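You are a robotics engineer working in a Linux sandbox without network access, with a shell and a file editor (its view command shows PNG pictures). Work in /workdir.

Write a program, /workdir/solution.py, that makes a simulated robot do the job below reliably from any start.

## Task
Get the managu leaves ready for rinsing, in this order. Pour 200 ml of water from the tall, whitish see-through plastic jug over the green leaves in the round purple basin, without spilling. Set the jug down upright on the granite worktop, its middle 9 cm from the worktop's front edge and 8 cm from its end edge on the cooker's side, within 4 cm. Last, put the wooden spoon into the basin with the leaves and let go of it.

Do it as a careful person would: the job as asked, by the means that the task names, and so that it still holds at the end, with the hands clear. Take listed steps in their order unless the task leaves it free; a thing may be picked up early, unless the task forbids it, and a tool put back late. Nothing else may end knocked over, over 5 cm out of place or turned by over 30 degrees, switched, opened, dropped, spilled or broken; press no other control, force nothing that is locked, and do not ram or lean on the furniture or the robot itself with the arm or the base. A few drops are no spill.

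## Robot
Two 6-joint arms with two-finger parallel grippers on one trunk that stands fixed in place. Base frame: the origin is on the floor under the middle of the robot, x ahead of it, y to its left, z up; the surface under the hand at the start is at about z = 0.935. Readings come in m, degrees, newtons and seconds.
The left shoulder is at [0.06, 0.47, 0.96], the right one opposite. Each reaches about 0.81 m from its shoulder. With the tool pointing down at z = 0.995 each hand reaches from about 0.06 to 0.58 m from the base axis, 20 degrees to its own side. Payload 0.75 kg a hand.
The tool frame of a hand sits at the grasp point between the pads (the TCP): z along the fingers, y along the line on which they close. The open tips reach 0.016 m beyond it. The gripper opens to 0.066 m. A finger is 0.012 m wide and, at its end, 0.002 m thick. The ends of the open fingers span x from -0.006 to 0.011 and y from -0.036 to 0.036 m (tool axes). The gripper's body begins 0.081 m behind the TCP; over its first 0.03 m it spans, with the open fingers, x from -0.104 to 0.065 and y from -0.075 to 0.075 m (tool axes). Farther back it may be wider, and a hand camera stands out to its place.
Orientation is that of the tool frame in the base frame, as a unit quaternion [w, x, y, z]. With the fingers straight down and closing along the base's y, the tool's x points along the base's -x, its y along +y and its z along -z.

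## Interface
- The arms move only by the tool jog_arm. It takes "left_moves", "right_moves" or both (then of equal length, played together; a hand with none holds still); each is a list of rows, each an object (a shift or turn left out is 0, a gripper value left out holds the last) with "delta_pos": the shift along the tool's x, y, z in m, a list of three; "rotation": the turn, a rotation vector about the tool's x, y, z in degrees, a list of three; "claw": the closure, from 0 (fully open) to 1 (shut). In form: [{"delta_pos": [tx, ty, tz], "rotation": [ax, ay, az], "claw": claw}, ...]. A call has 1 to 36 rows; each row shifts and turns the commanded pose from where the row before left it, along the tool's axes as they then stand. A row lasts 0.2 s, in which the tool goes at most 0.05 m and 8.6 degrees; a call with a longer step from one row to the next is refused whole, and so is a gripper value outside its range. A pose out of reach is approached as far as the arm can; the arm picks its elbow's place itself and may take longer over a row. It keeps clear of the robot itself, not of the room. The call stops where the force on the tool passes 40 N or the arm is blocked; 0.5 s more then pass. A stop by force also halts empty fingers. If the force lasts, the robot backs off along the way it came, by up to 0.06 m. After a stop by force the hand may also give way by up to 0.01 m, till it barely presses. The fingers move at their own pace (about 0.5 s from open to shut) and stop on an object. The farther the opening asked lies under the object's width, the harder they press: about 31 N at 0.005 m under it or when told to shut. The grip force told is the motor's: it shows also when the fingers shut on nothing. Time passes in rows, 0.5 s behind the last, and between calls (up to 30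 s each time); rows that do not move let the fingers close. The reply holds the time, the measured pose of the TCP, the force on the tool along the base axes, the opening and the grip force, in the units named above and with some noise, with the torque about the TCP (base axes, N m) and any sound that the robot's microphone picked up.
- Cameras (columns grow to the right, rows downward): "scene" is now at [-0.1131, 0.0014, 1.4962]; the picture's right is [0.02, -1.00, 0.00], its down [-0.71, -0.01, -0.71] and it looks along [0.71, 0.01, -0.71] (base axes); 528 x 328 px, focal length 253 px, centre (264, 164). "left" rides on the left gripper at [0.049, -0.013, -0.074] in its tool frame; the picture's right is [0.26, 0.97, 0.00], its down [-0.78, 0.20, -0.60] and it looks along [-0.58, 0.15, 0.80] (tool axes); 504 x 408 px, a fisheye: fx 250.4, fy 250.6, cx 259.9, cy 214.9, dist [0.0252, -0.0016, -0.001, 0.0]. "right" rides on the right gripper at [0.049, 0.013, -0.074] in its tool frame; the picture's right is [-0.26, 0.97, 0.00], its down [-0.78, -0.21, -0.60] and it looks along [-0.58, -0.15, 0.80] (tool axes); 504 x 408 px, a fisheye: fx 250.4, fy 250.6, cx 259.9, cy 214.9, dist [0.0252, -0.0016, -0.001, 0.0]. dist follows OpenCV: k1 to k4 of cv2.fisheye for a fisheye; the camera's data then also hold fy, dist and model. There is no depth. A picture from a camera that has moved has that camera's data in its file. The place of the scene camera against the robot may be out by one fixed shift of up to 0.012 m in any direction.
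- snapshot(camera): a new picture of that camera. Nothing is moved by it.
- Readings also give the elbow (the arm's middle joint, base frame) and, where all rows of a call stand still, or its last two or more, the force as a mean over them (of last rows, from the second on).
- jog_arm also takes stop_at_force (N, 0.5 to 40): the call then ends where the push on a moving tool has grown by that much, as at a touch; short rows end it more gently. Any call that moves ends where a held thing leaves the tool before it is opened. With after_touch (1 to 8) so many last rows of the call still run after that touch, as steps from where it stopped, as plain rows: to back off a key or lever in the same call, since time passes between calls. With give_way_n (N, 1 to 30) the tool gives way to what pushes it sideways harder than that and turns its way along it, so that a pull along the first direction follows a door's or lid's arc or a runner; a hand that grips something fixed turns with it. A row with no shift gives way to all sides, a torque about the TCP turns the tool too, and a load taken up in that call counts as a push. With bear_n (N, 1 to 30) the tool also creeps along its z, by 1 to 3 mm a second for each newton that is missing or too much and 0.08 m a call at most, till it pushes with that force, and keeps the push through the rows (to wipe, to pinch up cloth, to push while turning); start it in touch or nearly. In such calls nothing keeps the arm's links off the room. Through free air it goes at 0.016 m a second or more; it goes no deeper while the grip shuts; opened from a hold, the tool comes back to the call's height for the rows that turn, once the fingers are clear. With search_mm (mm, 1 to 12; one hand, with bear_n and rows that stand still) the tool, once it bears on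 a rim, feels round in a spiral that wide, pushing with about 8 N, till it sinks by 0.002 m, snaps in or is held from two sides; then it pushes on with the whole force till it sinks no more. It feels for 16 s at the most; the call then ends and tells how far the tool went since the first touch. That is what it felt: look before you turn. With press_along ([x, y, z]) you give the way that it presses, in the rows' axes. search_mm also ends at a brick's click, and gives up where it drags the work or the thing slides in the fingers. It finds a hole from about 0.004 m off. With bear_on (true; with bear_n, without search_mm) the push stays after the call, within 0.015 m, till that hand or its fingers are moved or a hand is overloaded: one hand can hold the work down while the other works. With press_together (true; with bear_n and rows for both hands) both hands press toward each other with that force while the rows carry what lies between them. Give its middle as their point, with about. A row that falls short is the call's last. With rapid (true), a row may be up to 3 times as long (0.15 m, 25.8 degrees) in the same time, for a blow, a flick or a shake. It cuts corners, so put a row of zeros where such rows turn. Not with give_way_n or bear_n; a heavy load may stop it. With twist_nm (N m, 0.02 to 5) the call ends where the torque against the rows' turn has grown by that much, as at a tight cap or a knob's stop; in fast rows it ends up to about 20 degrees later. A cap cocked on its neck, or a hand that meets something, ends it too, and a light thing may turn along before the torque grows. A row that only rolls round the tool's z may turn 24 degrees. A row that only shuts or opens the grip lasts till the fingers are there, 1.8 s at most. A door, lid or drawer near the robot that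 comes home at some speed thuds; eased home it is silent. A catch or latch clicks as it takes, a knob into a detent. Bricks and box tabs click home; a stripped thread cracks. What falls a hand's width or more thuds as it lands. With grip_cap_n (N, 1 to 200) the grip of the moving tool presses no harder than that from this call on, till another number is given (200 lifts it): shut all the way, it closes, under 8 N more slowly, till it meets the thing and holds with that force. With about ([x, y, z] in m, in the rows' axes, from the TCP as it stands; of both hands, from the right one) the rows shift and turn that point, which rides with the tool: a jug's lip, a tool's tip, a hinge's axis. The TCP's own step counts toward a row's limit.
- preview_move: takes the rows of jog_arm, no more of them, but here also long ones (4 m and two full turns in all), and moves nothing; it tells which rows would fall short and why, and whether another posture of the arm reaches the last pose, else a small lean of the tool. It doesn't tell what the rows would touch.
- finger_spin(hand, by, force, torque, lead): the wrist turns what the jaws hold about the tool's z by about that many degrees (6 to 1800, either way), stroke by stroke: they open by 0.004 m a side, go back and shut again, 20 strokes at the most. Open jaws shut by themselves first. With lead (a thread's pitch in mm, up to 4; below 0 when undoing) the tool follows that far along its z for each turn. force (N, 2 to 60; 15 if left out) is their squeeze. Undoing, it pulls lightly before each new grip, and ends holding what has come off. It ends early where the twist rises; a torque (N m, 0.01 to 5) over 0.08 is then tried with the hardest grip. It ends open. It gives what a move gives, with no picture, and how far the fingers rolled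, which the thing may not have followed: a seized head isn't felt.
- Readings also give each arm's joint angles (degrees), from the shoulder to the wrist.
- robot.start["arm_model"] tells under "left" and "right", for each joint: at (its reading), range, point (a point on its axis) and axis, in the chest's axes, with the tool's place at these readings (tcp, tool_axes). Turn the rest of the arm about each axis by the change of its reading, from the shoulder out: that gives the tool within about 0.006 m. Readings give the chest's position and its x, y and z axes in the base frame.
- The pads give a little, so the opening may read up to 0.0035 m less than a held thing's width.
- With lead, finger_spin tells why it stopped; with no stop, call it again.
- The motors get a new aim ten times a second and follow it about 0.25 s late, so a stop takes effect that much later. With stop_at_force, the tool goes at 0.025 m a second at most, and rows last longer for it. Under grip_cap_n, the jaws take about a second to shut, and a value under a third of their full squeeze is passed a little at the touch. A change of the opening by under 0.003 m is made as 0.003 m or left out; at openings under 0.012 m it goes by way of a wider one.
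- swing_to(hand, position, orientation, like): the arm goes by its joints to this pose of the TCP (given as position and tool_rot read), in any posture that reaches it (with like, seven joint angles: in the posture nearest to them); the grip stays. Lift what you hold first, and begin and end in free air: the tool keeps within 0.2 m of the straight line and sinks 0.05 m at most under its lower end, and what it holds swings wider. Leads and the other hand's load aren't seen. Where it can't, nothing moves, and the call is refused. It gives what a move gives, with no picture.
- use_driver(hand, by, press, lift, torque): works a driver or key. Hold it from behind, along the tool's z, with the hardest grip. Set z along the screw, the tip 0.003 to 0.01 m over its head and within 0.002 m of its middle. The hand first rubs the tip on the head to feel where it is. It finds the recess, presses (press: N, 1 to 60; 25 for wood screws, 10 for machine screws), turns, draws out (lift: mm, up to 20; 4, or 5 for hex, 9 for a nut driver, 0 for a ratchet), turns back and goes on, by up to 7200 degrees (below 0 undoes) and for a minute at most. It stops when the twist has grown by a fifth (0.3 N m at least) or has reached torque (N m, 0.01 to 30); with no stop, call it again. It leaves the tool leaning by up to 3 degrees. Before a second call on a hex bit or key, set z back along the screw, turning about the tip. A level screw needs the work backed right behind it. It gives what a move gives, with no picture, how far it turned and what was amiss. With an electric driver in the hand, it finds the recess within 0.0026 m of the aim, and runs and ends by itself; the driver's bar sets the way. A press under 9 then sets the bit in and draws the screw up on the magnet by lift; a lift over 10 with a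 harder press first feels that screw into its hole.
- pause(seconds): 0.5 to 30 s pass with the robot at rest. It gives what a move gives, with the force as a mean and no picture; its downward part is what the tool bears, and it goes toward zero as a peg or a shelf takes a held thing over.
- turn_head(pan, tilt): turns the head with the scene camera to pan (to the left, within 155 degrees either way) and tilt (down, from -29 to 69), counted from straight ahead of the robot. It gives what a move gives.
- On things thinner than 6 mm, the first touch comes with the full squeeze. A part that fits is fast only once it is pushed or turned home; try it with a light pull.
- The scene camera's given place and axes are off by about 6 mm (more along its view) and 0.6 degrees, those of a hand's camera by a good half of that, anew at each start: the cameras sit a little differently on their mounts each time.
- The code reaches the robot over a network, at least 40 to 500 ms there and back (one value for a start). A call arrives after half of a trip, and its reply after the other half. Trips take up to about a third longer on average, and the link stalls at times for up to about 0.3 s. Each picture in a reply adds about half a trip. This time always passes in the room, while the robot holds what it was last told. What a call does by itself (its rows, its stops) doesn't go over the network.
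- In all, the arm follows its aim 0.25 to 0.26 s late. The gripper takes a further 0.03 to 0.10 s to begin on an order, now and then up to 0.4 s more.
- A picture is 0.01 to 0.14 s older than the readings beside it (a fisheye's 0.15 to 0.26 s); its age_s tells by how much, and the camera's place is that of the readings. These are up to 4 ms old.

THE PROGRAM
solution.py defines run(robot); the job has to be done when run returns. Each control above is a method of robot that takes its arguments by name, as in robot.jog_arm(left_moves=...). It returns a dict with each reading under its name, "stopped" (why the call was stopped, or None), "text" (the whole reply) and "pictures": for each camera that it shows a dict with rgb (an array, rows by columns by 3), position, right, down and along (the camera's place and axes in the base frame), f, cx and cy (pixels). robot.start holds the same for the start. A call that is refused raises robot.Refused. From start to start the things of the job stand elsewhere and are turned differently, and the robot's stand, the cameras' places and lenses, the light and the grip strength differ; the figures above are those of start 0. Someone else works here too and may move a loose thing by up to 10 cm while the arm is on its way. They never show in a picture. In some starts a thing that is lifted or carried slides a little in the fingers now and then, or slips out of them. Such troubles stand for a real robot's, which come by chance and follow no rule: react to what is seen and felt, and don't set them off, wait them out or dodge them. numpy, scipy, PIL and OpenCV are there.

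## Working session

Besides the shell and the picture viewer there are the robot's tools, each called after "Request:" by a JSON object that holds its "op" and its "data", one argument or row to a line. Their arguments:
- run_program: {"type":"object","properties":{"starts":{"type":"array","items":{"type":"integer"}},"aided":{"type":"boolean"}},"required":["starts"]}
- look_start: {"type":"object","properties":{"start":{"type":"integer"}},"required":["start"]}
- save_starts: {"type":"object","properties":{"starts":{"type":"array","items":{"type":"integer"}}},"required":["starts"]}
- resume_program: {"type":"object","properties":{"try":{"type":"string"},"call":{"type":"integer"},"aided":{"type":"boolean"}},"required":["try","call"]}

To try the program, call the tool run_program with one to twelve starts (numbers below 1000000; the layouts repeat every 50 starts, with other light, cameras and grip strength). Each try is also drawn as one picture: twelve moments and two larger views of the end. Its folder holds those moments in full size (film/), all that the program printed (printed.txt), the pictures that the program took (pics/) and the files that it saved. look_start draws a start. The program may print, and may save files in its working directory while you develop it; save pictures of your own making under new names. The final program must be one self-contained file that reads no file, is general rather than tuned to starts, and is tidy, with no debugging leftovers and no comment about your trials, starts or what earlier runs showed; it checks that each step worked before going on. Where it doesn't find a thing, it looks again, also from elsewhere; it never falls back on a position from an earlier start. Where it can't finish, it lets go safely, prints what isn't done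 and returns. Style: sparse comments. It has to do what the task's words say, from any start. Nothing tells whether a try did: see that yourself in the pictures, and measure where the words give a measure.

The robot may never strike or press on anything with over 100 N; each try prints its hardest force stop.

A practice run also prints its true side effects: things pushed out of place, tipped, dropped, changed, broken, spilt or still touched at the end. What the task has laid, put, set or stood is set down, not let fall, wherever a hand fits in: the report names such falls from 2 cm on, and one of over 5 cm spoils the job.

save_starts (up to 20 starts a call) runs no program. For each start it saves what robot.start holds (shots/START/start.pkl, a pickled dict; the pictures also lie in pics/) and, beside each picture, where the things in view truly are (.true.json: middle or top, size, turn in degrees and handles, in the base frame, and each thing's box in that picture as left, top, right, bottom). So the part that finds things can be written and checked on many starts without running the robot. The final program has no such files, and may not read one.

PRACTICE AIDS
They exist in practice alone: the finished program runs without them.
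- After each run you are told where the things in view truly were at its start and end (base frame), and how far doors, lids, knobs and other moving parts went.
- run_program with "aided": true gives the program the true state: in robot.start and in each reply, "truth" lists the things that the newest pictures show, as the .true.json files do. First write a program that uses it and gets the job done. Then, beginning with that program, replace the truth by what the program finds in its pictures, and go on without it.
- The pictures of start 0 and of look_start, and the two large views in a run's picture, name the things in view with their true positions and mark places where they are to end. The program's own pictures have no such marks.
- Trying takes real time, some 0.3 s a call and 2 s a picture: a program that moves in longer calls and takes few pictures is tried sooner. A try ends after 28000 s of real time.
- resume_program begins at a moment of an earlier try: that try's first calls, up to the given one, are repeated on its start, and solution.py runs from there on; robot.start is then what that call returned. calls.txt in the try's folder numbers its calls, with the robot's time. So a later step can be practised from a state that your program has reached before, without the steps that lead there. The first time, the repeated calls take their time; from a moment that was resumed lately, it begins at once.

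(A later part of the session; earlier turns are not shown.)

```bash
cd /workdir; cat src/c_jug.py src/d_find.py
```

```text
# ---------------------------------------------------------------- fitting shapes to edges

class Edges:
    """Points on a model's edges with their tangents and the way to the darker side."""

    def __init__(self, points, tangents, outward, keep=slice(None)):
        self.points, self.tangents, self.outward = (np.broadcast_to(a, points.shape)[keep] for a in (points, tangents, outward))

    def __add__(self, other):
        return Edges(*(np.concatenate([getattr(self, k), getattr(other, k)]) for k in ("points", "tangents", "outward")))

    def pixels(self, view, T):
        px = view.project(apply(T, self.points))
        along = unit(view.project(apply(T, self.points + 1e-3 * self.tangents)) - px)
        across = along[..., ::-1] * [1, -1]
        out = view.project(apply(T, self.points + 1e-3 * self.outward)) - px
        return px, across * np.sign(np.sum(across * out, -1, keepdims=True))


def edge_score(view, image, px, across, cap):
    """How well a picture falls off across these edge points, each counting for 1 at most."""
    fall = view.sample(image, px - 1.5 * across) - view.sample(image, px + 1.5 * across)
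    return (np.tanh(fall / cap) * view.inside(px)).sum(-1)


def find_edges(view, image, px, across, reach):
    """Offsets to the steepest fall near each edge point, and its height; in a colour image any change counts."""
    steps = np.arange(-reach - 2, reach + 2.01, 0.5)
    along = across[:, None, ::-1] * [1, -1]
    line = px[:, None] + steps[:, None] * across[:, None]
    profile = np.mean([view.sample(image, line + a * along) for a in (-1.2, 0, 1.2)], 0)
    fall = -gaussian_filter1d(profile, 1.2, axis=1, order=1, mode="nearest") * 6
    if image.ndim == 3:
        fall = np.sqrt(np.mean(fall ** 2, -1))
    k = 2 + np.argmax((fall * np.exp(-0.5 * (steps / reach) ** 2))[:, 2:-2], 1)
    rows = np.arange(len(k))
    before, peak, after = fall[rows, k - 1], fall[rows, k], fall[rows, k + 1]
    offset = steps[k] + 0.5 * np.clip(0.5 * (before - after) / np.minimum(before - 2 * peak + after, -1e-6), -1, 1)
    return offset, np.maximum(peak, 0) * view.inside(px)


def fit_edges(model, x, spread, reaches):
    """Fit x so that the edges of model(x) lie on the pictures' edges.

    model(x) lists (view, image, full contrast, edges, function of x that gives the edges' places).
    Returns x and, for each entry, the share of its points that found their edge."""
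    prior = x = np.array(x, float)
    for reach in reaches:
        terms = []
        for view, image, contrast, edges, places in model(x):
            px, across = edges.pixels(view, np.eye(4))
            offset, fall = find_edges(view, image, px, across, reach)
            terms.append((view, places, px + offset[:, None] * across, across, np.clip(fall / contrast - 0.2, 0, 1)))

        def misfit(y):
            return np.concatenate([((v.project(places(y)) - goal) * across).sum(1) for v, places, goal, across, _ in terms])

        strength = np.concatenate([t[4] for t in terms])
        for tolerance in (0.5 * reach, 0.25 * reach):
            r = misfit(x)
            weight = strength / (1 + (r / max(tolerance, 0.6)) ** 2) / 0.7 ** 2
            J = np.array([(misfit(x + 1e-3 * e) - r) / 1e-3 for e in np.diag(spread)])
            x = x - spread * np.linalg.solve((J * weight) @ J.T + np.eye(len(x)), (J * weight) @ r + (x - prior) / spread)
    hits = np.split((np.abs(misfit(x)) < 1.2) & (strength > 0.2), np.cumsum([len(t[4]) for t in terms])[:-1])
    return x, [h.sum() / max(len(h), 12) for h in hits]


def rigid(view, image, contrast, edges, placing, x):
    """An entry for fit_edges: edges that move with the pose placing(x)."""
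    T = placing(x)
    now = Edges(apply(T, edges.points), edges.tangents @ T[:3, :3].T, edges.outward @ T[:3, :3].T)
    return view, image, contrast, now, lambda y: apply(placing(y), edges.points)


# ---------------------------------------------------------------- the jug: origin under its axis, x toward the spout

JUG_HEIGHT, JUG_FOOT, JUG_FLARE, JUG_WALL, JUG_FLOOR = 0.210, 0.0521, 0.0455, 0.002, 0.003
SPOUT, SPOUT_WIDTH, SPOUT_ROOT = 0.0155, 17.7, 0.17
LIP = np.array([0.0772, 0.0, JUG_HEIGHT])
HANDLE = np.array([[-0.1005, 0.05], [-0.1018, 0.11], [-0.103, 0.165], [-0.099, 0.179], [-0.087, 0.186], [-0.066, 0.186]])
HANDLE_HALF = np.array([0.0045, 0.0105])


def jug_radius(z):
    return JUG_FOOT + JUG_FLARE * z


def rim_points(angles):
    return ring(jug_radius(JUG_HEIGHT) + SPOUT * np.exp(-(wrap(angles) / SPOUT_WIDTH) ** 2), JUG_HEIGHT, angles)


def body_edges(eye, spout=True):
    """The jug's outline as seen from eye, in the jug's frame."""
    def facing(angles):
        return heading(angles) @ eye - jug_radius(eye[2])

    a = np.arange(-180.0, 180.0, 5.0)
    rim = rim_points(a) if spout else ring(jug_radius(JUG_HEIGHT), JUG_HEIGHT, a)
    tangents = unit(np.roll(rim, -1, 0) - np.roll(rim, 1, 0))
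    edges = Edges(rim, tangents, heading(a), (facing(a) < 0) == (eye[2] > JUG_HEIGHT))
    a = np.arange(0.0, 360.0, 8.0)
    edges += Edges(ring(JUG_FOOT - 0.0012, 0.002, a), heading(a + 90), heading(a), facing(a) > 0.03)
    reach = np.hypot(*eye[:2])
    if reach > jug_radius(eye[2]) + 0.01:
        for side in (-1, 1):
            angle = azimuth(eye) + side * np.degrees(np.arccos(jug_radius(eye[2]) / reach))
            z = np.arange(0.012, 0.16 if spout and abs(wrap(angle)) < 35 else 0.2, 0.008)
            edges += Edges(ring(jug_radius(z), z, angle), UP + JUG_FLARE * heading(angle), heading(angle))
    return edges


def off_body(eye, points, gap=0.004):
    """Whether the lines of sight through these points miss the jug's body."""
    line = eye + np.linspace(0.3, 2.0, 70)[:, None, None] * (points - eye)
    within = (line[..., 2] > -gap) & (line[..., 2] < JUG_HEIGHT + gap)
    return ~np.any(within & (np.hypot(line[..., 0], line[..., 1]) < jug_radius(line[..., 2]) + gap), 0)


def handle_line(count):
    length = np.concatenate([[0], np.cumsum(np.linalg.norm(np.diff(HANDLE, axis=0), axis=1))])
    s = np.linspace(0, length[-1], count)
    return np.stack([np.interp(s, length, HANDLE[:, 0]), 0 * s, np.interp(s, length, HANDLE[:, 1])], -1)


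def handle_edges(eye):
    line = handle_line(24)
    tangents = unit(np.gradient(line, axis=0))
    thin, wide = np.cross(tangents, [0, 1, 0]), np.array([0.0, 1.0, 0.0])
    across = unit(np.cross(tangents, line - eye))
    corner = thin * HANDLE_HALF[0] * np.tanh(3 * (across * thin).sum(1, keepdims=True))
    corner += wide * HANDLE_HALF[1] * np.tanh(3 * across[:, 1:2])
    left, right = (Edges(line + s * corner, tangents, s * across, off_body(eye, line + s * corner)) for s in (1, -1))
    return left + right


def jug_edges(view, T):
    eye = apply(inv(T), view.eye)
    return body_edges(eye) + handle_edges(eye)


def standing(x):
    return pose([x[0], x[1], TOP], rz(x[2]))


def water_volume(T, level):
    """Millilitres in the jug at pose T when the surface is at that height."""
    dz = 0.0005
    z = np.arange(JUG_FLOOR + dz / 2, JUG_HEIGHT, dz)
    r = jug_radius(z) - JUG_WALL
    u = np.clip((T[2, 3] + z * T[2, 2] - level) / (r * max(np.hypot(T[2, 0], T[2, 1]), 1e-3)), -1, 1)
    return 1e6 * dz * np.sum(r * r * (np.arccos(u) - u * np.sqrt(1 - u * u)))


def water_level(T, volume):
    levels = T[2, 3] + np.linspace(-0.06, 0.14, 101)
    volumes = np.array([water_volume(T, level) for level in levels])
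    return np.interp(volume, volumes + 1e-6 * np.arange(len(levels)), levels)


def shoreline(T, level, wall, chord):
    """Points where the water's surface meets the wall, at these bearings from its middle, and the floor."""
    up, depth = T[2, :3], level - T[2, 3]
    middle, ways = wall
    start = middle + up * (depth - middle @ up)
    ways = unit(ways - (ways @ up)[:, None] * up)
    r, grow = jug_radius(start[2]) - JUG_WALL, JUG_FLARE * ways[:, 2]
    a = ways[:, 0] ** 2 + ways[:, 1] ** 2 - grow ** 2
    b = ways[:, :2] @ start[:2] - r * grow
    with np.errstate(invalid="ignore", divide="ignore"):
        to_wall = (np.sqrt(b * b - a * (start[:2] @ start[:2] - r * r)) - b) / a
        to_floor = (JUG_FLOOR - start[2]) / ways[:, 2]
    if chord is None:
        chord = (to_floor > 0) & ~(to_wall < to_floor)
    return start + ways * np.where(chord, to_floor, to_wall)[:, None], chord


def water_edges(view, T, level):
    """The part of the shoreline that the camera sees through the mouth, and how to compute it anew."""
    up, eye = T[2, :3], apply(inv(T), view.eye)
    axes = frame(up, UP if up[2] < 0.95 else heading(0))
    bearings = np.arange(2.0, 360.0, 4.0)
    ways = unit(heading(bearings) * [1 + 1.5 * (up[2] < 0.7), 1, 1]) @ axes.T
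    middle = UP * 0.06 if up[2] < 0.7 else UP * (level - T[2, 3]) / up[2]
    if up[2] < 0.7:
        low = unit(up * [1, 1, 0])
        middle = middle + low * (level - T[2, 3] - middle @ up) / (low @ up)
    points, chord = shoreline(T, level, (middle, ways), None)
    through = points + (eye - points) * ((JUG_HEIGHT - points[:, 2]) / (eye[2] - points[:, 2]))[:, None]
    keep = (np.hypot(through[:, 0], through[:, 1]) < jug_radius(JUG_HEIGHT) - 0.005) & (points[:, 2] < 0.155)
    keep &= (np.roll(chord, 1) == np.roll(chord, -1)) & (eye[2] > JUG_HEIGHT)
    tangents = unit(np.roll(points, -1, 0) - np.roll(points, 1, 0))
    edges = Edges(apply(T, points), tangents @ T[:3, :3].T, ways @ T[:3, :3].T, keep)
    return edges, lambda S, height: shoreline(S, height, (middle, ways[keep]), chord[keep])[0]


def water_score(views, T, level):
    return sum(edge_score(v, v.tint, *water_edges(v, T, level)[0].pixels(v, np.eye(4)), 25) for v in views)


def fit_standing(views, T, reaches=(6, 4, 3, 2)):
    """Place and turn of the jug on the worktop, and the share of its outline that was seen."""
    def placing(y):
        return nudged(standing(y), [0, 0, y[3], y[4], y[5], 0])

    def model(y):
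        return [rigid(v, v.white, 30, jug_edges(v, placing(y)), placing, y) for v in views]

    x, shares = fit_edges(model, [*T[:2, 3], azimuth(T[:3, 0]), 0, 0, 0], np.array([0.02, 0.02, 10, 0.001, 0.2, 0.2]), reaches)
    return placing(x), shares


def read_standing_water(views, T):
    """Millilitres in the standing jug, from pictures that look into it; None if no water line shows."""
    levels = T[2, 3] + np.arange(0.008, 0.11, 0.002)
    level = levels[np.argmax([water_score(views, T, h) for h in levels])]

    def placing(y):
        return shifted(T, [y[1], y[2], 0])

    def model(y):
        lines = [(v, *water_edges(v, placing(y), y[0])) for v in views]
        return [(v, v.tint, 15, edges, lambda z, f=f: apply(placing(z), f(placing(z), z[0]))) for v, edges, f in lines]

    x, shares = fit_edges(model, [level, 0, 0], np.array([0.01, 0.0003, 0.0003]), (3, 2, 2))
    return water_volume(T, x[0]) if max(shares) > 0.5 else None


def fit_held(view, T, spread, reaches):
    """The pose of the jug in the air, from its outline, and the share of that which was seen."""
    def placing(y):
        return T @ pose(UP * 0.15) @ nudged(np.eye(4), y) @ pose(-UP * 0.15)

    def model(y):
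        return [rigid(view, view.soft, 25, body_edges(apply(inv(placing(y)), view.eye)), placing, y)]

    x, shares = fit_edges(model, np.zeros(6), np.repeat(spread, 3), reaches)
    return placing(x), shares[0]


def find_held(view, T):
    """The pose of the jug that hangs by its handle about at T, or None."""
    hinge = pose([-0.106, 0, 0.16])
    changes = grid(np.arange(-0.008, 0.009, 0.004), [0], np.arange(-0.024, 0.009, 0.004), [0], range(-6, 13, 3), range(-21, 22, 3))
    jugs = T @ hinge @ pose(changes[:, :3], rz(changes[:, 5]) @ ry(changes[:, 4])) @ inv(hinge)
    px, across = body_edges(apply(inv(T), view.eye)).pixels(view, jugs)
    score = edge_score(view, view.white, px, across * leeway(view, T[:3, 3]), 20)
    T, share = max((fit_held(view, jugs[k], (0.006, 3), (5, 3, 2, 2)) for k in np.argsort(-score)[:24:6]), key=lambda fit: fit[1])
    return T if share > 0.5 else None


def capacity(T):
    """The millilitres that the jug keeps at this pose; the water leaves it at the root of the spout."""
    return water_volume(T, apply(T, ring(jug_radius(SPOUT_ROOT) - JUG_WALL, SPOUT_ROOT, np.arange(-30, 31, 5.0)))[:, 2].min())


def tilt_to_keep(volume):
    tilts = np.arange(88.0, 40.0, -1.5)
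    return np.interp(volume, [capacity(pose(np.zeros(3), ry(tilt))) for tilt in tilts], tilts)


def read_tilted_water(view, T, volumes, lean=0.5):
    """The tilted jug's pose and the millilitres in it, from a picture into its mouth."""
    levels = [water_level(T, volume) for volume in volumes]
    level = levels[np.argmax([water_score([view], T, h) for h in levels])]

    def placing(y):
        return T @ pose(LIP * [0, 0, 1]) @ nudged(np.eye(4), y) @ pose(-LIP * [0, 0, 1])

    def plumbed(y):
        return pose(apply(placing(y), UP * 0.1), rot([*y[6:8], 0]) @ placing(y)[:3, :3]) @ pose(-UP * 0.1)

    def model(y):
        edges, shore = water_edges(view, placing(y), y[8])
        return [rigid(view, view.soft, 25, body_edges(apply(inv(placing(y)), view.eye)), placing, y),
                (view, view.tint, 15, edges, lambda z: apply(placing(z), shore(plumbed(z), z[8])))]

    x, shares = fit_edges(model, [0] * 8 + [level], np.array([0.005] * 3 + [2.0] * 3 + [lean] * 2 + [0.01]), (5, 3, 2, 2))
    return placing(x), water_volume(plumbed(x), x[8]), shares, x


# ---------------------------------------------------------------- finding things

BASIN_RIM, BASIN_FOOT, BASIN_HEIGHT, LEAVES_HEIGHT = 0.139, 0.103, 0.116, 0.04
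SPOON_LENGTH, SPOON_AXIS = 0.299, 0.006
PLAN_STEP = 0.002
PLAN_X, PLAN_Y = np.arange(0.08, 0.9, PLAN_STEP), np.arange(-0.65, 0.65, PLAN_STEP)


def leeway(view, place):
    """How much wider than usual to look across an edge, to allow for a few millimetres at this place."""
    return max(1.0, 0.003 * view.focal[0] / np.linalg.norm(view.eye - place - 0.1 * UP))


def search_round(view, image, contrast, outline, xs, ys):
    """The best place for a round thing with this outline, and the share of the outline that shows there."""
    best = (None, -1.0)
    places = grid(xs, ys, [TOP])
    away = np.linalg.norm((view.eye - places)[:, :2], axis=1)
    for band in np.unique(np.round(away / 0.04)):
        part = places[np.round(away / 0.04) == band]
        edges = outline(np.array([0.04 * band + 1e-3, 0, view.eye[2] - TOP]))
        px, across = edges.pixels(view, pose(part, rz(azimuth(view.eye - part))))
        score = edge_score(view, image, px, across * leeway(view, part[0]), contrast) / len(edges.points)
        if score.max() > best[1]:
            best = part[np.argmax(score), :2], score.max()
    return best


def basin_edges(eye):
    a = np.arange(0.0, 360.0, 5.0)
    facing = heading(a) @ eye - BASIN_FOOT - (BASIN_RIM - BASIN_FOOT) * eye[2] / BASIN_HEIGHT
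    return (Edges(ring(BASIN_RIM, BASIN_HEIGHT - 0.002, a), heading(a + 90), heading(a), facing < 0)
            + Edges(ring(BASIN_FOOT, 0.003, a), heading(a + 90), heading(a), facing > 0.03))


def find_basin(view):
    """The middle of the purple basin's foot, or None."""
    place, share = search_round(view, view.purple, 20, basin_edges, np.arange(0.2, 0.8, 0.008), np.arange(-0.4, 0.4, 0.008))
    if share < 0.25:
        return None

    def placing(y):
        return standing([*y, 0])

    def model(y):
        return [rigid(view, view.purple, 25, basin_edges(apply(inv(placing(y)), view.eye)), placing, y)]

    return placing(fit_edges(model, place, np.array([0.02, 0.02]), (4, 3, 2))[0])[:3, 3]


def spot_jug(view, near=(0.48, 0.23), within=0.32):
    """The middle of the jug's foot, from its body's outline alone, or None."""
    span = np.arange(-within, within, 0.005)
    place, share = search_round(view, view.white, 20, lambda eye: body_edges(eye, False), near[0] + span, near[1] + span)
    return np.append(place, TOP) if share > 0.3 else None


def jug_score(view, T, edges):
    px, across = edges.pixels(view, T)
    return edge_score(view, view.white, px, across * leeway(view, T[:3, 3]), 20) / max(view.inside(px).sum(), 40)


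def find_jug(views, near):
    """The standing jug's pose from those pictures that agree with the newest, and how many they are."""
    place = spot_jug(views[-1], near, 0.13)
    if place is None:
        return None, 0
    views = [v for v in views if jug_score(v, pose(place), body_edges(v.eye - place, False)) > 0.35]
    turns = pose(place, rz(np.arange(0.0, 360.0, 4.0)))
    T = turns[np.argmax([sum(jug_score(v, T, jug_edges(v, T)) for v in views) for T in turns])]
    T, shares = fit_standing(views, T) if views else (None, [])
    return T, sum(share > 0.45 for share in shares)


def granite_map(views):
    """From 0 to 1, how speckled each place of the plan looks in the picture that shows it best."""
    granite = 0
    for view in views:
        flat, seen = view.plan(PLAN_X, PLAN_Y)
        grey = np.log(flat.astype(np.float32).mean(-1) + 25)
        grain = cv2.cornerMinEigenVal(grey - cv2.GaussianBlur(grey, (0, 0), 3), 5)
        colour = cv2.blur(flat, (5, 5)).astype(float) + 1
        grain = np.sqrt(np.maximum(grain, 0)) * (colour.min(-1) > 0.62 * colour.max(-1))
        granite = np.maximum(granite, seen * np.clip(grain / np.percentile(grain[seen], 92), 0, 1))
    return granite


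def find_corner(views):
    """Where the speckled granite ends at the front and on the left, or None."""
    total, band = cv2.integral(granite_map(views)), 12
    i, j = np.meshgrid(np.arange(band, 250), np.arange(len(PLAN_Y) - 300, len(PLAN_Y) - 3 * band), indexing="ij")

    def mean(i0, i1, j0, j1):
        return (total[i1, j1] - total[i0, j1] - total[i1, j0] + total[i0, j0]) / ((i1 - i0) * (j1 - j0))

    front = mean(i, i + band, j - 200, j) - mean(i - band, i, j - 200, j + band)
    end = mean(i, i + 60, j - band, j) - mean(i - band, i + 60, j, j + band)
    beyond = mean(i, i + 40, j, j + 3 * band)
    k = np.unravel_index(np.argmax(2 * front + end - beyond), i.shape)
    return np.array([PLAN_X[i[k]], PLAN_Y[j[k]], TOP]) if min(front[k], end[k]) > 0.1 else None


def find_spoon(view):
    """The wooden spoon lying on the worktop: a pose at its middle with x toward its bowl, or None."""
    points = grid(PLAN_X, PLAN_Y, [TOP + SPOON_AXIS]).reshape(len(PLAN_X), len(PLAN_Y), 3)
    px = view.project(points)
    orange = view.sample(view.orange, px)
    orange = (orange - cv2.morphologyEx(orange, cv2.MORPH_OPEN, np.ones((35, 35), np.uint8))) * view.inside(px)
    labels = cv2.connectedComponents(((orange > 35) & (view.sample(view.soft[..., 0], px) > 70)).astype(np.uint8))[1]
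    best = (None, 0.05)
    for k in np.nonzero(np.bincount(labels.ravel())[1:] > 400)[0] + 1:
        blob = points[labels == k]
        middle = blob.mean(0)
        way = np.linalg.svd(blob - middle, full_matrices=False)[2][0]
        way *= -np.sign(np.sum(((blob - middle) @ way) ** 3))
        along, across = (blob - middle) @ way, (blob - middle) @ np.cross(UP, way)
        bowl = along > along.max() - 0.085
        if np.ptp(along) > 0.17:
            error = abs(np.ptp(along) - SPOON_LENGTH) / 3 + abs(np.ptp(across[bowl]) - 0.05) + max(np.ptp(across[~bowl]) - 0.03, 0)
            if error < best[1]:
                best = pose(middle + way * (along.max() - SPOON_LENGTH / 2), rz(azimuth(way))), error
    return best[0]


def spoon_offset(view, spoon):
    """How far to the left of this pose the spoon's handle shows, or None if it is not near."""
    sideways = np.arange(-0.03, 0.0301, 0.001)
    px = view.project(apply(spoon, grid(np.arange(-0.14, 0.06, 0.004), sideways, [0]))).reshape(-1, len(sideways), 2)
    seen = view.inside(px)
    orange = view.sample(view.orange, px)
    orange = np.clip((orange - np.median(orange[seen])) / 50, 0, 1) * seen if seen.any() else 0 * orange
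    profile = orange.sum(0) / np.maximum(seen.sum(0), 6)
    wood = profile > 0.5
    return np.average(sideways[wood], weights=profile[wood]) if 5 < wood.sum() < 22 and not wood[[0, -1]].any() else None


def wood_in_basin(view, basin):
    """The area of wood that shows through the basin's mouth."""
    places = grid(*[np.arange(-0.12, 0.12, PLAN_STEP)] * 2, [BASIN_HEIGHT])
    px = view.project(basin + places[np.hypot(places[:, 0], places[:, 1]) < 0.12])
    colour = view.sample(view.soft, px)
    return PLAN_STEP ** 2 * np.sum((view.sample(view.orange, px) > 25) & (colour[:, 0] > 1.1 * colour[:, 1]) & view.inside(px))
```

```bash
cd /workdir; cat src/e_arm.py src/f_plan.py
```

```text
# ---------------------------------------------------------------- keeping clear

FULL_OPENING = 0.066
FINGER = np.array([[0.016, -0.005, 0.006, 0.003], [-0.008, -0.009, 0.01, 0.014],
                   [-0.032, -0.016, 0.017, 0.034], [-0.062, -0.022, 0.022, 0.04]])
HAND = np.concatenate([grid([-0.035, 0, 0.035], np.linspace(-0.075, 0.075, 7), [-0.081, -0.11]),
                       grid([0.045, 0.068], [-0.03, 0, 0.03], [-0.062, -0.1]),
                       grid([-0.075, -0.105, -0.13], [-0.028, 0, 0.028], [-0.09, -0.125, -0.16]),
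                       grid([-0.045, 0, 0.045], [-0.045, 0, 0.045], [-0.14, -0.19, -0.24])])


def finger_points(opening, side):
    return np.array([[x, side * (opening / 2 + y), z] for z, *xs, thick in FINGER for x in xs for y in (0, thick)])


def hand_points(opening):
    """Points on the hand; without its fingers if opening is None."""
    return HAND if opening is None else np.concatenate([HAND, finger_points(opening, 1), finger_points(opening, -1)])


def ring_gap(points, middle, inner, outer, height):
    away = np.hypot(points[..., 0] - middle[0], points[..., 1] - middle[1])
    side, above = np.maximum(inner - away, away - outer), points[..., 2] - TOP - height
    return np.where((side > 0) & (above > 0), np.hypot(side, above), np.maximum(side, above))


class Room:
    """Where the things of the job are, and how far points are from them and from the other things."""

    LOW_CLUTTER, BACK_CLUTTER, TALL_CLUTTER = 0.085, 0.16, 0.26

    def __init__(self):
        self.corner = self.basin = self.jug = self.spoon = self.free = None
        self.jug_turn_known = False

    def basin_gap(self, points):
        return ring_gap(points, self.basin, -1, BASIN_RIM, BASIN_HEIGHT)

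    def jug_gap(self, points):
        if not self.jug_turn_known:
            return ring_gap(points, self.jug[:3, 3], -1, 0.115, JUG_HEIGHT)
        parts = [(0, 0.063), (0.06, 0.02), (-0.075, 0.015), (-0.1, 0.015)]
        return np.min([ring_gap(points, apply(self.jug, heading(0) * x), -1, r, JUG_HEIGHT) for x, r in parts], 0)

    def kitchen_gap(self, points):
        """To the wall, and to what stands along the back and at the far end of the worktop."""
        x, y, z = np.moveaxis(points - self.corner, -1, 0)
        back = np.maximum(np.maximum(0.32 - x, y + 0.22), z - self.BACK_CLUTTER)
        far = np.maximum(np.maximum(0.25 - x, y + 0.86), z - self.TALL_CLUTTER)
        return np.minimum(np.minimum(back, far), 0.55 - x)

    def gap(self, points):
        """For a hand on its way."""
        gap = np.minimum(self.kitchen_gap(points), points[..., 2] - TOP - self.LOW_CLUTTER)
        gap = np.minimum(gap, self.basin_gap(points))
        return gap if self.jug is None else np.minimum(gap, self.jug_gap(points))

    def gap_without_jug(self, points):
        gap = np.minimum(self.kitchen_gap(points), points[..., 2] - TOP - 0.06)
        return np.minimum(gap, self.basin_gap(points))

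    def map_free(self, views):
        """Note how far each place on the worktop is from where something other than the spoon may stand."""
        places = grid(PLAN_X, PLAN_Y, [TOP]).reshape(len(PLAN_X), len(PLAN_Y), 3)
        x, y, _ = np.moveaxis(apply(inv(self.spoon), places), -1, 0)
        free = cv2.blur(granite_map(views), (7, 7)) > 0.3
        free |= (np.abs(y) < 0.035) & (np.abs(x) < SPOON_LENGTH / 2 + 0.015)
        free |= (places[..., 0] < self.corner[0] + 0.02) | (self.basin_gap(places) < 0)
        free = cv2.morphologyEx(free.astype(np.uint8), cv2.MORPH_CLOSE, np.ones((15, 15), np.uint8))
        self.free = cv2.distanceTransform(free, cv2.DIST_L2, 5) * PLAN_STEP

    def gap_at_spoon(self, points):
        """The hand may go down to the bare worktop, and into the basin."""
        cells = np.nan_to_num((points[..., :2] - [PLAN_X[0], PLAN_Y[0]]) / PLAN_STEP)
        free = self.free[tuple(np.moveaxis(np.clip(cells, 0, np.array(self.free.shape) - 1).astype(int), -1, 0))]
        clutter = np.maximum(np.minimum(points[..., 2] - TOP - self.LOW_CLUTTER, self.kitchen_gap(points)), free - 0.002)
        wall = ring_gap(points, self.basin, BASIN_RIM - 0.02, BASIN_RIM, BASIN_HEIGHT)
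        leaves = ring_gap(points, self.basin, -1, BASIN_RIM, LEAVES_HEIGHT - 0.02)
        return np.min([clutter, wall, leaves, self.jug_gap(points)], 0)


# ---------------------------------------------------------------- an arm

class Arm:
    def __init__(self, robot, side, room):
        self.robot, self.side, self.room = robot, side, room
        self.note(robot.start)
        self.home = self.q
        self.calibration = Calibration(side, self.told, View(robot.start["pictures"][side]).told)

    def note(self, reply):
        w, *xyz = reply[self.side + "_tool_rot"]
        self.told = pose(reply[self.side + "_position"], Rotation.from_quat([*xyz, w]).as_matrix())
        self.q = inverse(self.side, self.told)
        self.opening = reply[self.side + "_opening"]
        self.force = np.array(reply[self.side + "_ft_force"])
        return reply.get("stopped")

    @property
    def tool(self):
        return self.calibration.tool(self.q)

    def jog(self, rows, **options):
        return self.note(self.robot.jog_arm(**{self.side + "_moves": rows}, **options))

    def grip(self, opening, **options):
        self.jog([{"claw": 1 - opening / FULL_OPENING}] * 3, **options)

    def follow(self, path, step=0.035, turn=7.0, rest=0, **options):
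        """Go along these joint readings; returns why the arm stopped, if it did."""
        path = np.concatenate([[self.q], path])
        if np.isnan(path).any():
            raise Trouble(f"the {self.side} hand cannot reach that far")
        T = forward(self.side, path)
        cost = np.maximum(np.linalg.norm(np.diff(T[:, :3, 3], axis=0), axis=1) / step,
                          np.linalg.norm(rotvec(T[1:, :3, :3] @ np.swapaxes(T[:-1, :3, :3], 1, 2)), axis=1) / turn)
        way = np.concatenate([[0], np.cumsum(cost + 1e-9)])
        count = int(way[-1]) + 1 + 2 * (way[-1] > 2)
        speed = np.minimum(np.minimum(np.arange(1, count + 1), np.arange(count, 0, -1)), 3)
        marks = np.cumsum(speed) / speed.sum() * way[-1]
        poses = forward(self.side, np.stack([np.interp(marks, way, joint) for joint in path.T], -1))
        parts = np.array_split(np.arange(count), 1 + (count - 1) // (34 - rest))
        for part in parts:
            steps = inv(np.concatenate([[T[0] if part[0] == 0 else poses[part[0] - 1]], poses[part[:-1]]])) @ poses[part]
            rows = [{"delta_pos": S[:3, 3].tolist(), "rotation": rotvec(S[:3, :3]).tolist()} for S in steps]
            stopped = self.jog(rows + [{}] * rest * (part is parts[-1]), **options)
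            if stopped:
                return stopped

    def line(self, *poses):
        """Joint readings along straight lines from here through these poses."""
        return self.calibration.readings(np.concatenate([between(A, B) for A, B in zip((self.tool,) + poses, poses)]))

    def move(self, *poses, **pace):
        stopped = self.follow(self.line(*poses), **pace)
        if stopped:
            raise Trouble(f"the {self.side} hand was stopped: {stopped}")

    def settle(self, T, near=0.0015, tries=3):
        """The joints are soft: go on asking for what is missing."""
        for _ in range(tries):
            error = inv(T) @ self.tool
            if np.linalg.norm(error[:3, 3]) < near and np.linalg.norm(rotvec(error[:3, :3])) < near * 600:
                break
            self.move(T, step=0.008, turn=2)

    def clearance(self, q, gap=None, opening=FULL_OPENING):
        """The least distance of the hand and the forearm from things, for each set of joint readings."""
        gap = gap or self.room.gap
        _, elbow, wrist = links(self.side, q)
        forearm = elbow[..., None, :] + np.linspace(0, 1, 6)[:, None] * (wrist - elbow)[..., None, :]
        hand = apply(self.calibration.tool(q), hand_points(opening))
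        return np.nan_to_num(np.minimum(gap(hand).min(-1), gap(forearm).min(-1) - 0.04), nan=-1.0)

    def ease(self, poses, gap, opening=FULL_OPENING):
        """For each path of tool poses, its room to the joints' ends and to things: 1 is ample, under 0 is none."""
        q = self.calibration.readings(poses)
        ease = np.array(joint_margin(q).min(-1) / 15)
        ease[ease > 0] = np.minimum(ease[ease > 0], self.clearance(q[ease > 0], gap, opening).min(-1) / 0.025)
        return np.minimum(ease, 1)

    def route(self, goal, clearance=None, margin=0.03):
        """A way through free air to these joint readings, or None."""
        clearance = clearance or self.clearance
        need = min(margin, clearance(np.array([self.q, goal])).min() - 0.003)
        chance = np.random.default_rng(0)
        t = np.linspace(0, 1, 13)[1:, None]
        for spread in (0, 0.25, 0.5, 1, 1.5, 2):
            count = 80 if spread else 1
            detour = spread * ([0, -12, -12, 0, 0, 0] + chance.normal(size=(count, 1, 6)) * [8, 8, 10, 12, 12, 0])
            vias = self.q + chance.uniform(0, 0.3, (count, 2, 1)) * [[1], [-1]] * (goal - self.q) + [[0], [1]] * (goal - self.q)
            stops = np.concatenate([np.tile(self.q, (count, 1, 1)), vias + detour, np.tile(goal, (count, 1, 1))], 1)
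            paths = (stops[:, :-1, None] + t * np.diff(stops, axis=1)[:, :, None]).reshape(count, -1, 6)
            paths = paths[joint_margin(paths).min(1) > min(3, joint_margin(self.q) - 1)]
            if len(paths):
                gaps = clearance(paths).min(1)
                if gaps.max() >= need:
                    return paths[np.argmax(np.minimum(gaps, 2 * margin))]

    def travel(self, goal, clearance=None, **pace):
        path = self.route(goal, clearance)
        if path is None:
            raise Trouble(f"there is no free way for the {self.side} hand")
        stopped = self.follow(path, **pace)
        if stopped:
            raise Trouble(f"the {self.side} hand was stopped: {stopped}")

    def hooded(self, view):
        """The view in its true place, without what the fingers hide."""
        tool = self.calibration.place(view).T @ inv(self.calibration.seat())
        view.hide([apply(tool, finger_points(self.opening, side)) for side in (1, -1)])
        return view

    def look(self, calibrate=False):
        view = self.hooded(View(self.robot.snapshot(camera=self.side)["pictures"][self.side]))
        if calibrate:
            self.calibration.add(view)
        return view

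    def viewpoints(self, target, eyes, above=(12, 26)):
        """Joint readings that put the camera at one of the eyes, with the target above the fingers."""
        turns = np.array([rz(roll) @ rx(-angle) for roll in range(0, 360, 20) for angle in above])
        cameras = pose(eyes[:, None], frame(target - eyes, np.array([0.6, 0.8, 0]))[:, None] @ turns).reshape(-1, 4, 4)
        q = self.calibration.readings(cameras @ inv(self.calibration.seat()))
        q = q[joint_margin(q) > 10]
        return q[self.clearance(q) > 0.04]

    def watch(self, points, eyes):
        """Go where the camera, at one of the eyes, has all these points in sight."""
        lens = self.hooded(View(self.robot.start["pictures"][self.side]))
        spare = cv2.distanceTransform(lens.seen, cv2.DIST_L2, 5)
        q = self.viewpoints(points.mean(0), eyes, (10, 20, 26, 32))
        px = lens.project(apply(lens.T @ inv(self.calibration.tool(q) @ self.calibration.seat()), points))
        sight = np.minimum(lens.sample(spare, px), 20)
        worth = sight.min(1) + 2 * sight.mean(1) + np.minimum(joint_margin(q), 20) / 2 - np.abs(q - self.q).sum(1) / 60
        self.visit(q[np.argsort(-worth)])

    def visit(self, choices):
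        """Go to the first of these joint readings to which there is a free way."""
        goal = next((q for q in choices[:10] if self.clearance(q) > 0.03 and self.route(q) is not None), None)
        if goal is None:
            raise Trouble(f"the {self.side} hand finds no place to look from")
        self.travel(goal, rest=3)

    def survey(self, target, eyes, count):
        """Pictures of the target with the wrist bent in ways as different as may be."""
        q = self.viewpoints(target, eyes)
        for _ in range(count):
            used = np.array(self.calibration.joints + [self.home])
            fresh = np.linalg.norm((q[:, None] - used) * [2, 1, 1, 1, 1.3, 0.5], axis=-1).min(1)
            self.visit(q[np.argsort(np.abs(q - self.q).max(1) * 0.15 - np.minimum(fresh, 70))])
            yield self.look(calibrate=True)


# ---------------------------------------------------------------- planning

JUG_POINTS = np.concatenate([ring(jug_radius(z), z, np.arange(0, 360, 20.0)) for z in np.arange(0, 0.2, 0.035)]
                            + [rim_points(np.arange(0, 360, 20.0)), handle_line(8) - [0.006, 0, 0]])
SPOON_POINTS = grid(np.linspace(-0.15, 0.15, 9), [0], [-0.008])
HANDLE_OPENING, RIM_OPENING, SPOON_OPENING = 0.038, 0.036, 0.032
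HOVER, STAND_OFF, LAST_TILT = 0.025, 0.08, 88


def backed(T, by):
    return T @ pose(np.multiply.outer(by, -UP))


def coming_in(T, by=STAND_OFF):
    """The poses on the last stretch to each pose T."""
    return backed(T[..., None, :, :], np.array([by, by / 2, 0]))


def handle_grip(lean):
    """In the jug's frame: one finger between handle and wall, pointing along the wall and down by lean."""
    z = rx(-lean)[:, 1]
    return pose(np.array([-0.106, 0, 0.16]) + 0.003 * z, frame(z, -UP))


def rim_grip(angle, lean, flip):
    depth = JUG_HEIGHT - 0.012
    wall = pose(ring(jug_radius(depth) - JUG_WALL / 2, depth, 0.0)[0], ry(np.degrees(JUG_FLARE)))
    return pose(np.zeros(3), rz(angle)) @ wall @ pose(np.zeros(3), rx(180 + lean) @ rz(90 + flip))


def spoon_grips():
    """Grips across the spoon's handle, in its frame, with the tips at the worktop, and how well each is liked."""
    along, lean, roll, flip = grid(np.arange(-0.125, 0.04, 0.02), range(-50, 51, 10), (0, -15, 15), (0, 180)).T
    R = rx(roll) @ ry(180 - lean) @ rz(flip)
    tips = np.stack([along, 0 * along, 0.004 * np.abs(np.sin(np.radians(lean))) - SPOON_AXIS], -1)
    return pose(tips - 0.016 * R[..., 2], R), 1 - (lean / 120) ** 2 - 6 * (along - 0.02) ** 2 - np.abs(roll) / 60


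def pouring(spot, bearing, tilt):
    """The jug on its way from upright beside the basin to pouring, with its lip over spot."""
    back = np.interp(tilt, [0, 30, 50, 65], [0.125, 0.08, 0.035, 0])
    height = np.interp(tilt, [0, 30, 50, 65], [JUG_HEIGHT + HOVER, 0.225, 0.205, 0.185])
    lip = spot - np.multiply.outer(back, heading(bearing)) + np.multiply.outer(height, UP)
    return pose(lip, rz(bearing) @ ry(tilt)) @ pose(-LIP)


def lying(basin, bearing, roll):
    """The spoon with its bowl on the leaves and its handle on the basin's rim."""
    run, rise = 0.19, BASIN_HEIGHT - LEAVES_HEIGHT
    R = rz(bearing) @ ry(np.degrees(np.arctan2(rise, run))) @ rx(roll)
    rim = basin - (BASIN_RIM - 0.01) * heading(bearing) + (BASIN_HEIGHT + SPOON_AXIS) * UP
    return pose(rim + (np.hypot(run, rise) + 0.015 - SPOON_LENGTH / 2) * R[..., 0], R)


def jug_ease(room, jugs):
    points = apply(jugs, JUG_POINTS)
    return np.minimum(room.basin_gap(points), room.kitchen_gap(points)).min((-1, -2)) / 0.02


def plan_pour(arm, room, grip, keep=None):
    """The ease of the best way to pour with this grip, the spot under the lip, and the bearing."""
    best = (-9, None, None)
    for bearing, short, aside in itertools.product(np.arange(-140, -59, 8) if keep is None else [keep], (0.035, 0.06), (0, 0.02, 0.04)):
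        spot = room.basin - short * heading(bearing) - aside * heading(bearing + 90)
        jugs = pouring(spot, bearing, np.linspace(0, LAST_TILT, 12))
        ease = min(arm.ease(jugs @ grip, room.gap_without_jug, 0.02), jug_ease(room, jugs))
        ease *= 1 - abs(bearing + 100) / 300 - 6 * (short - 0.035 + aside)
        best = max(best, (ease, spot, bearing), key=lambda plan: plan[0])
    return best


def taking_ease(arm, room, jugs, grip):
    """The ease of coming to standing jugs with this grip and of lifting them."""
    T = jugs @ grip
    way = np.concatenate([coming_in(T), shifted(T, UP * 0.04)[..., None, :, :]], -3)
    return arm.ease(way, room.gap_without_jug, HANDLE_OPENING)


def plan_carry(arm, room, start, ends, grip):
    """The ease of the best way to carry the upright jug from start to one of the ends, and its poses."""
    t = np.linspace(0, 1, 15)[:, None]
    paths = []
    for end, swerve in itertools.product(ends, (0, 0.05)):
        middle = (start[:3, 3] + end[:3, 3]) / 2
        line = start[:3, 3] + t * (end - start)[:3, 3] + swerve * np.sin(np.pi * t) * unit((middle - room.basin) * [1, 1, 0])
        paths.append(pose(line, rot(t * rotvec(end[:3, :3] @ start[:3, :3].T)) @ start[:3, :3]))
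    paths = np.array(paths)
    spare = max(1 - jug_ease(room, start[None]), 0)
    ease = np.minimum(arm.ease(paths @ grip, room.gap_without_jug, 0.02), jug_ease(room, paths) + spare)
    ease = ease - 0.05 * (np.arange(len(paths)) % 2) - 0.001 * np.abs(rotvec(paths[:, -1, :3, :3] @ start[:3, :3].T)[:, 2])
    return ease.max(), paths[np.argmax(ease)]


def plan_turn(arm, room, places, worth):
    """A grip on the rim and a way to shift the jug to one of the places; worth rates jugs that stand there."""
    yaw = azimuth(room.jug[:3, 0])
    choices = grid(range(len(places)), np.arange(-190, 191, 10))
    t = np.linspace(0, 1, 13)
    lines = room.jug[:3, 3] + t[:, None] * (places[choices[:, 0].astype(int), None] - room.jug[:3, 3])
    paths = pose(lines + HOVER * UP, rz(yaw + t * choices[:, 1:]))
    spare = max(1 - jug_ease(room, room.jug[None]), 0)
    value = np.minimum(worth(shifted(paths[:, -1], -HOVER * UP)), jug_ease(room, paths) + spare)
    value -= np.abs(choices[:, 1]) / 600 + np.linalg.norm(lines[:, -1] - lines[:, 0], axis=1) / 2
    angle, lean, flip = grid([a for a in range(45, 316, 15) if abs(a - 180) > 20], range(-45, 46, 15), (0, 180)).T
    grips = rim_grip(angle, lean, flip)
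    fit = np.minimum(arm.ease(coming_in(room.jug @ grips, 0.06), room.gap, None), 1 - (lean / 70) ** 2)
    grips, fit = grips[fit > 0.2], fit[fit > 0.2]
    best = (0, None, None)
    for k in np.argsort(-value)[:60]:
        if value[k] <= best[0] or not len(grips):
            break
        way = np.concatenate([paths[k] @ grips[:, None], coming_in(shifted(paths[k, -1], -HOVER * UP) @ grips, 0.06)], 1)
        ease = value[k] * np.maximum(np.minimum(arm.ease(way, room.gap_without_jug, 0.02), fit), 0) ** 0.5
        best = max(best, (ease.max(), grips[np.argmax(ease)], paths[k]), key=lambda plan: plan[0])
    return best


def laying_ease(arm, room, grips):
    """For each grip on the spoon, the ease of the best way to lay it into the basin, and the spoon's pose there."""
    bearing, roll = grid(range(0, 360, 12), (0, -18, 18, -36, 36)).T
    spoons = lying(room.basin, bearing, roll)
    T = spoons @ grips[:, None]
    way = np.stack([T, backed(T, 0.05), shifted(T, UP * 0.035)], 2)
    handle_end = apply(spoons, heading(180) * SPOON_LENGTH / 2)
    ease = np.minimum(room.kitchen_gap(handle_end), room.jug_gap(handle_end)) / 0.03
    ease = np.minimum(arm.ease(way, room.gap_at_spoon, SPOON_OPENING), ease) * (1 - (roll / 60) ** 2)
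    return ease.max(1), spoons[np.argmax(ease, 1)]


def picking_ease(arm, room, spoon, grips):
    T = spoon @ grips
    return arm.ease(np.stack([T, backed(T, 0.06), shifted(T, UP * 0.03)], -3), room.gap_at_spoon, SPOON_OPENING)


def plan_spoon(arm, room):
    """A grip on the spoon, and a better place on the worktop if it cannot go into the basin from where it lies."""
    grips, liking = spoon_grips()
    picking = picking_ease(arm, room, room.spoon, grips) * liking
    laying = laying_ease(arm, room, grips)[0] * liking
    direct = np.minimum(picking, laying) + 0.1 * np.maximum(picking, laying) * (np.minimum(picking, laying) > 0)
    best = (direct.max() + 0.2, grips[np.argmax(direct)], None)
    if direct.max() < 0.5:
        first, second = np.argsort(-picking)[:80], np.argsort(-laying)[:60]
        for x, y, turn in grid(np.arange(0.14, 0.23, 0.04), np.arange(-0.09, 0.1, 0.03), (-30, -15, 0, 15, 30, 180)):
            spoon = pose([room.corner[0] + x, room.spoon[1, 3] + y, TOP + SPOON_AXIS], rz(turn))
            if room.gap_at_spoon(apply(spoon, SPOON_POINTS)).min() > 0.025:
                there = np.minimum(picking[first], picking_ease(arm, room, spoon, grips[first]))
                onward = np.minimum(laying[second], picking_ease(arm, room, spoon, grips[second]) * liking[second])
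                best = max(best, (min(there.max(), onward.max()), grips[first[np.argmax(there)]], spoon), key=lambda plan: plan[0])
    return best if best[0] > 0.3 or best[2] is not None else (0, None, None)
```

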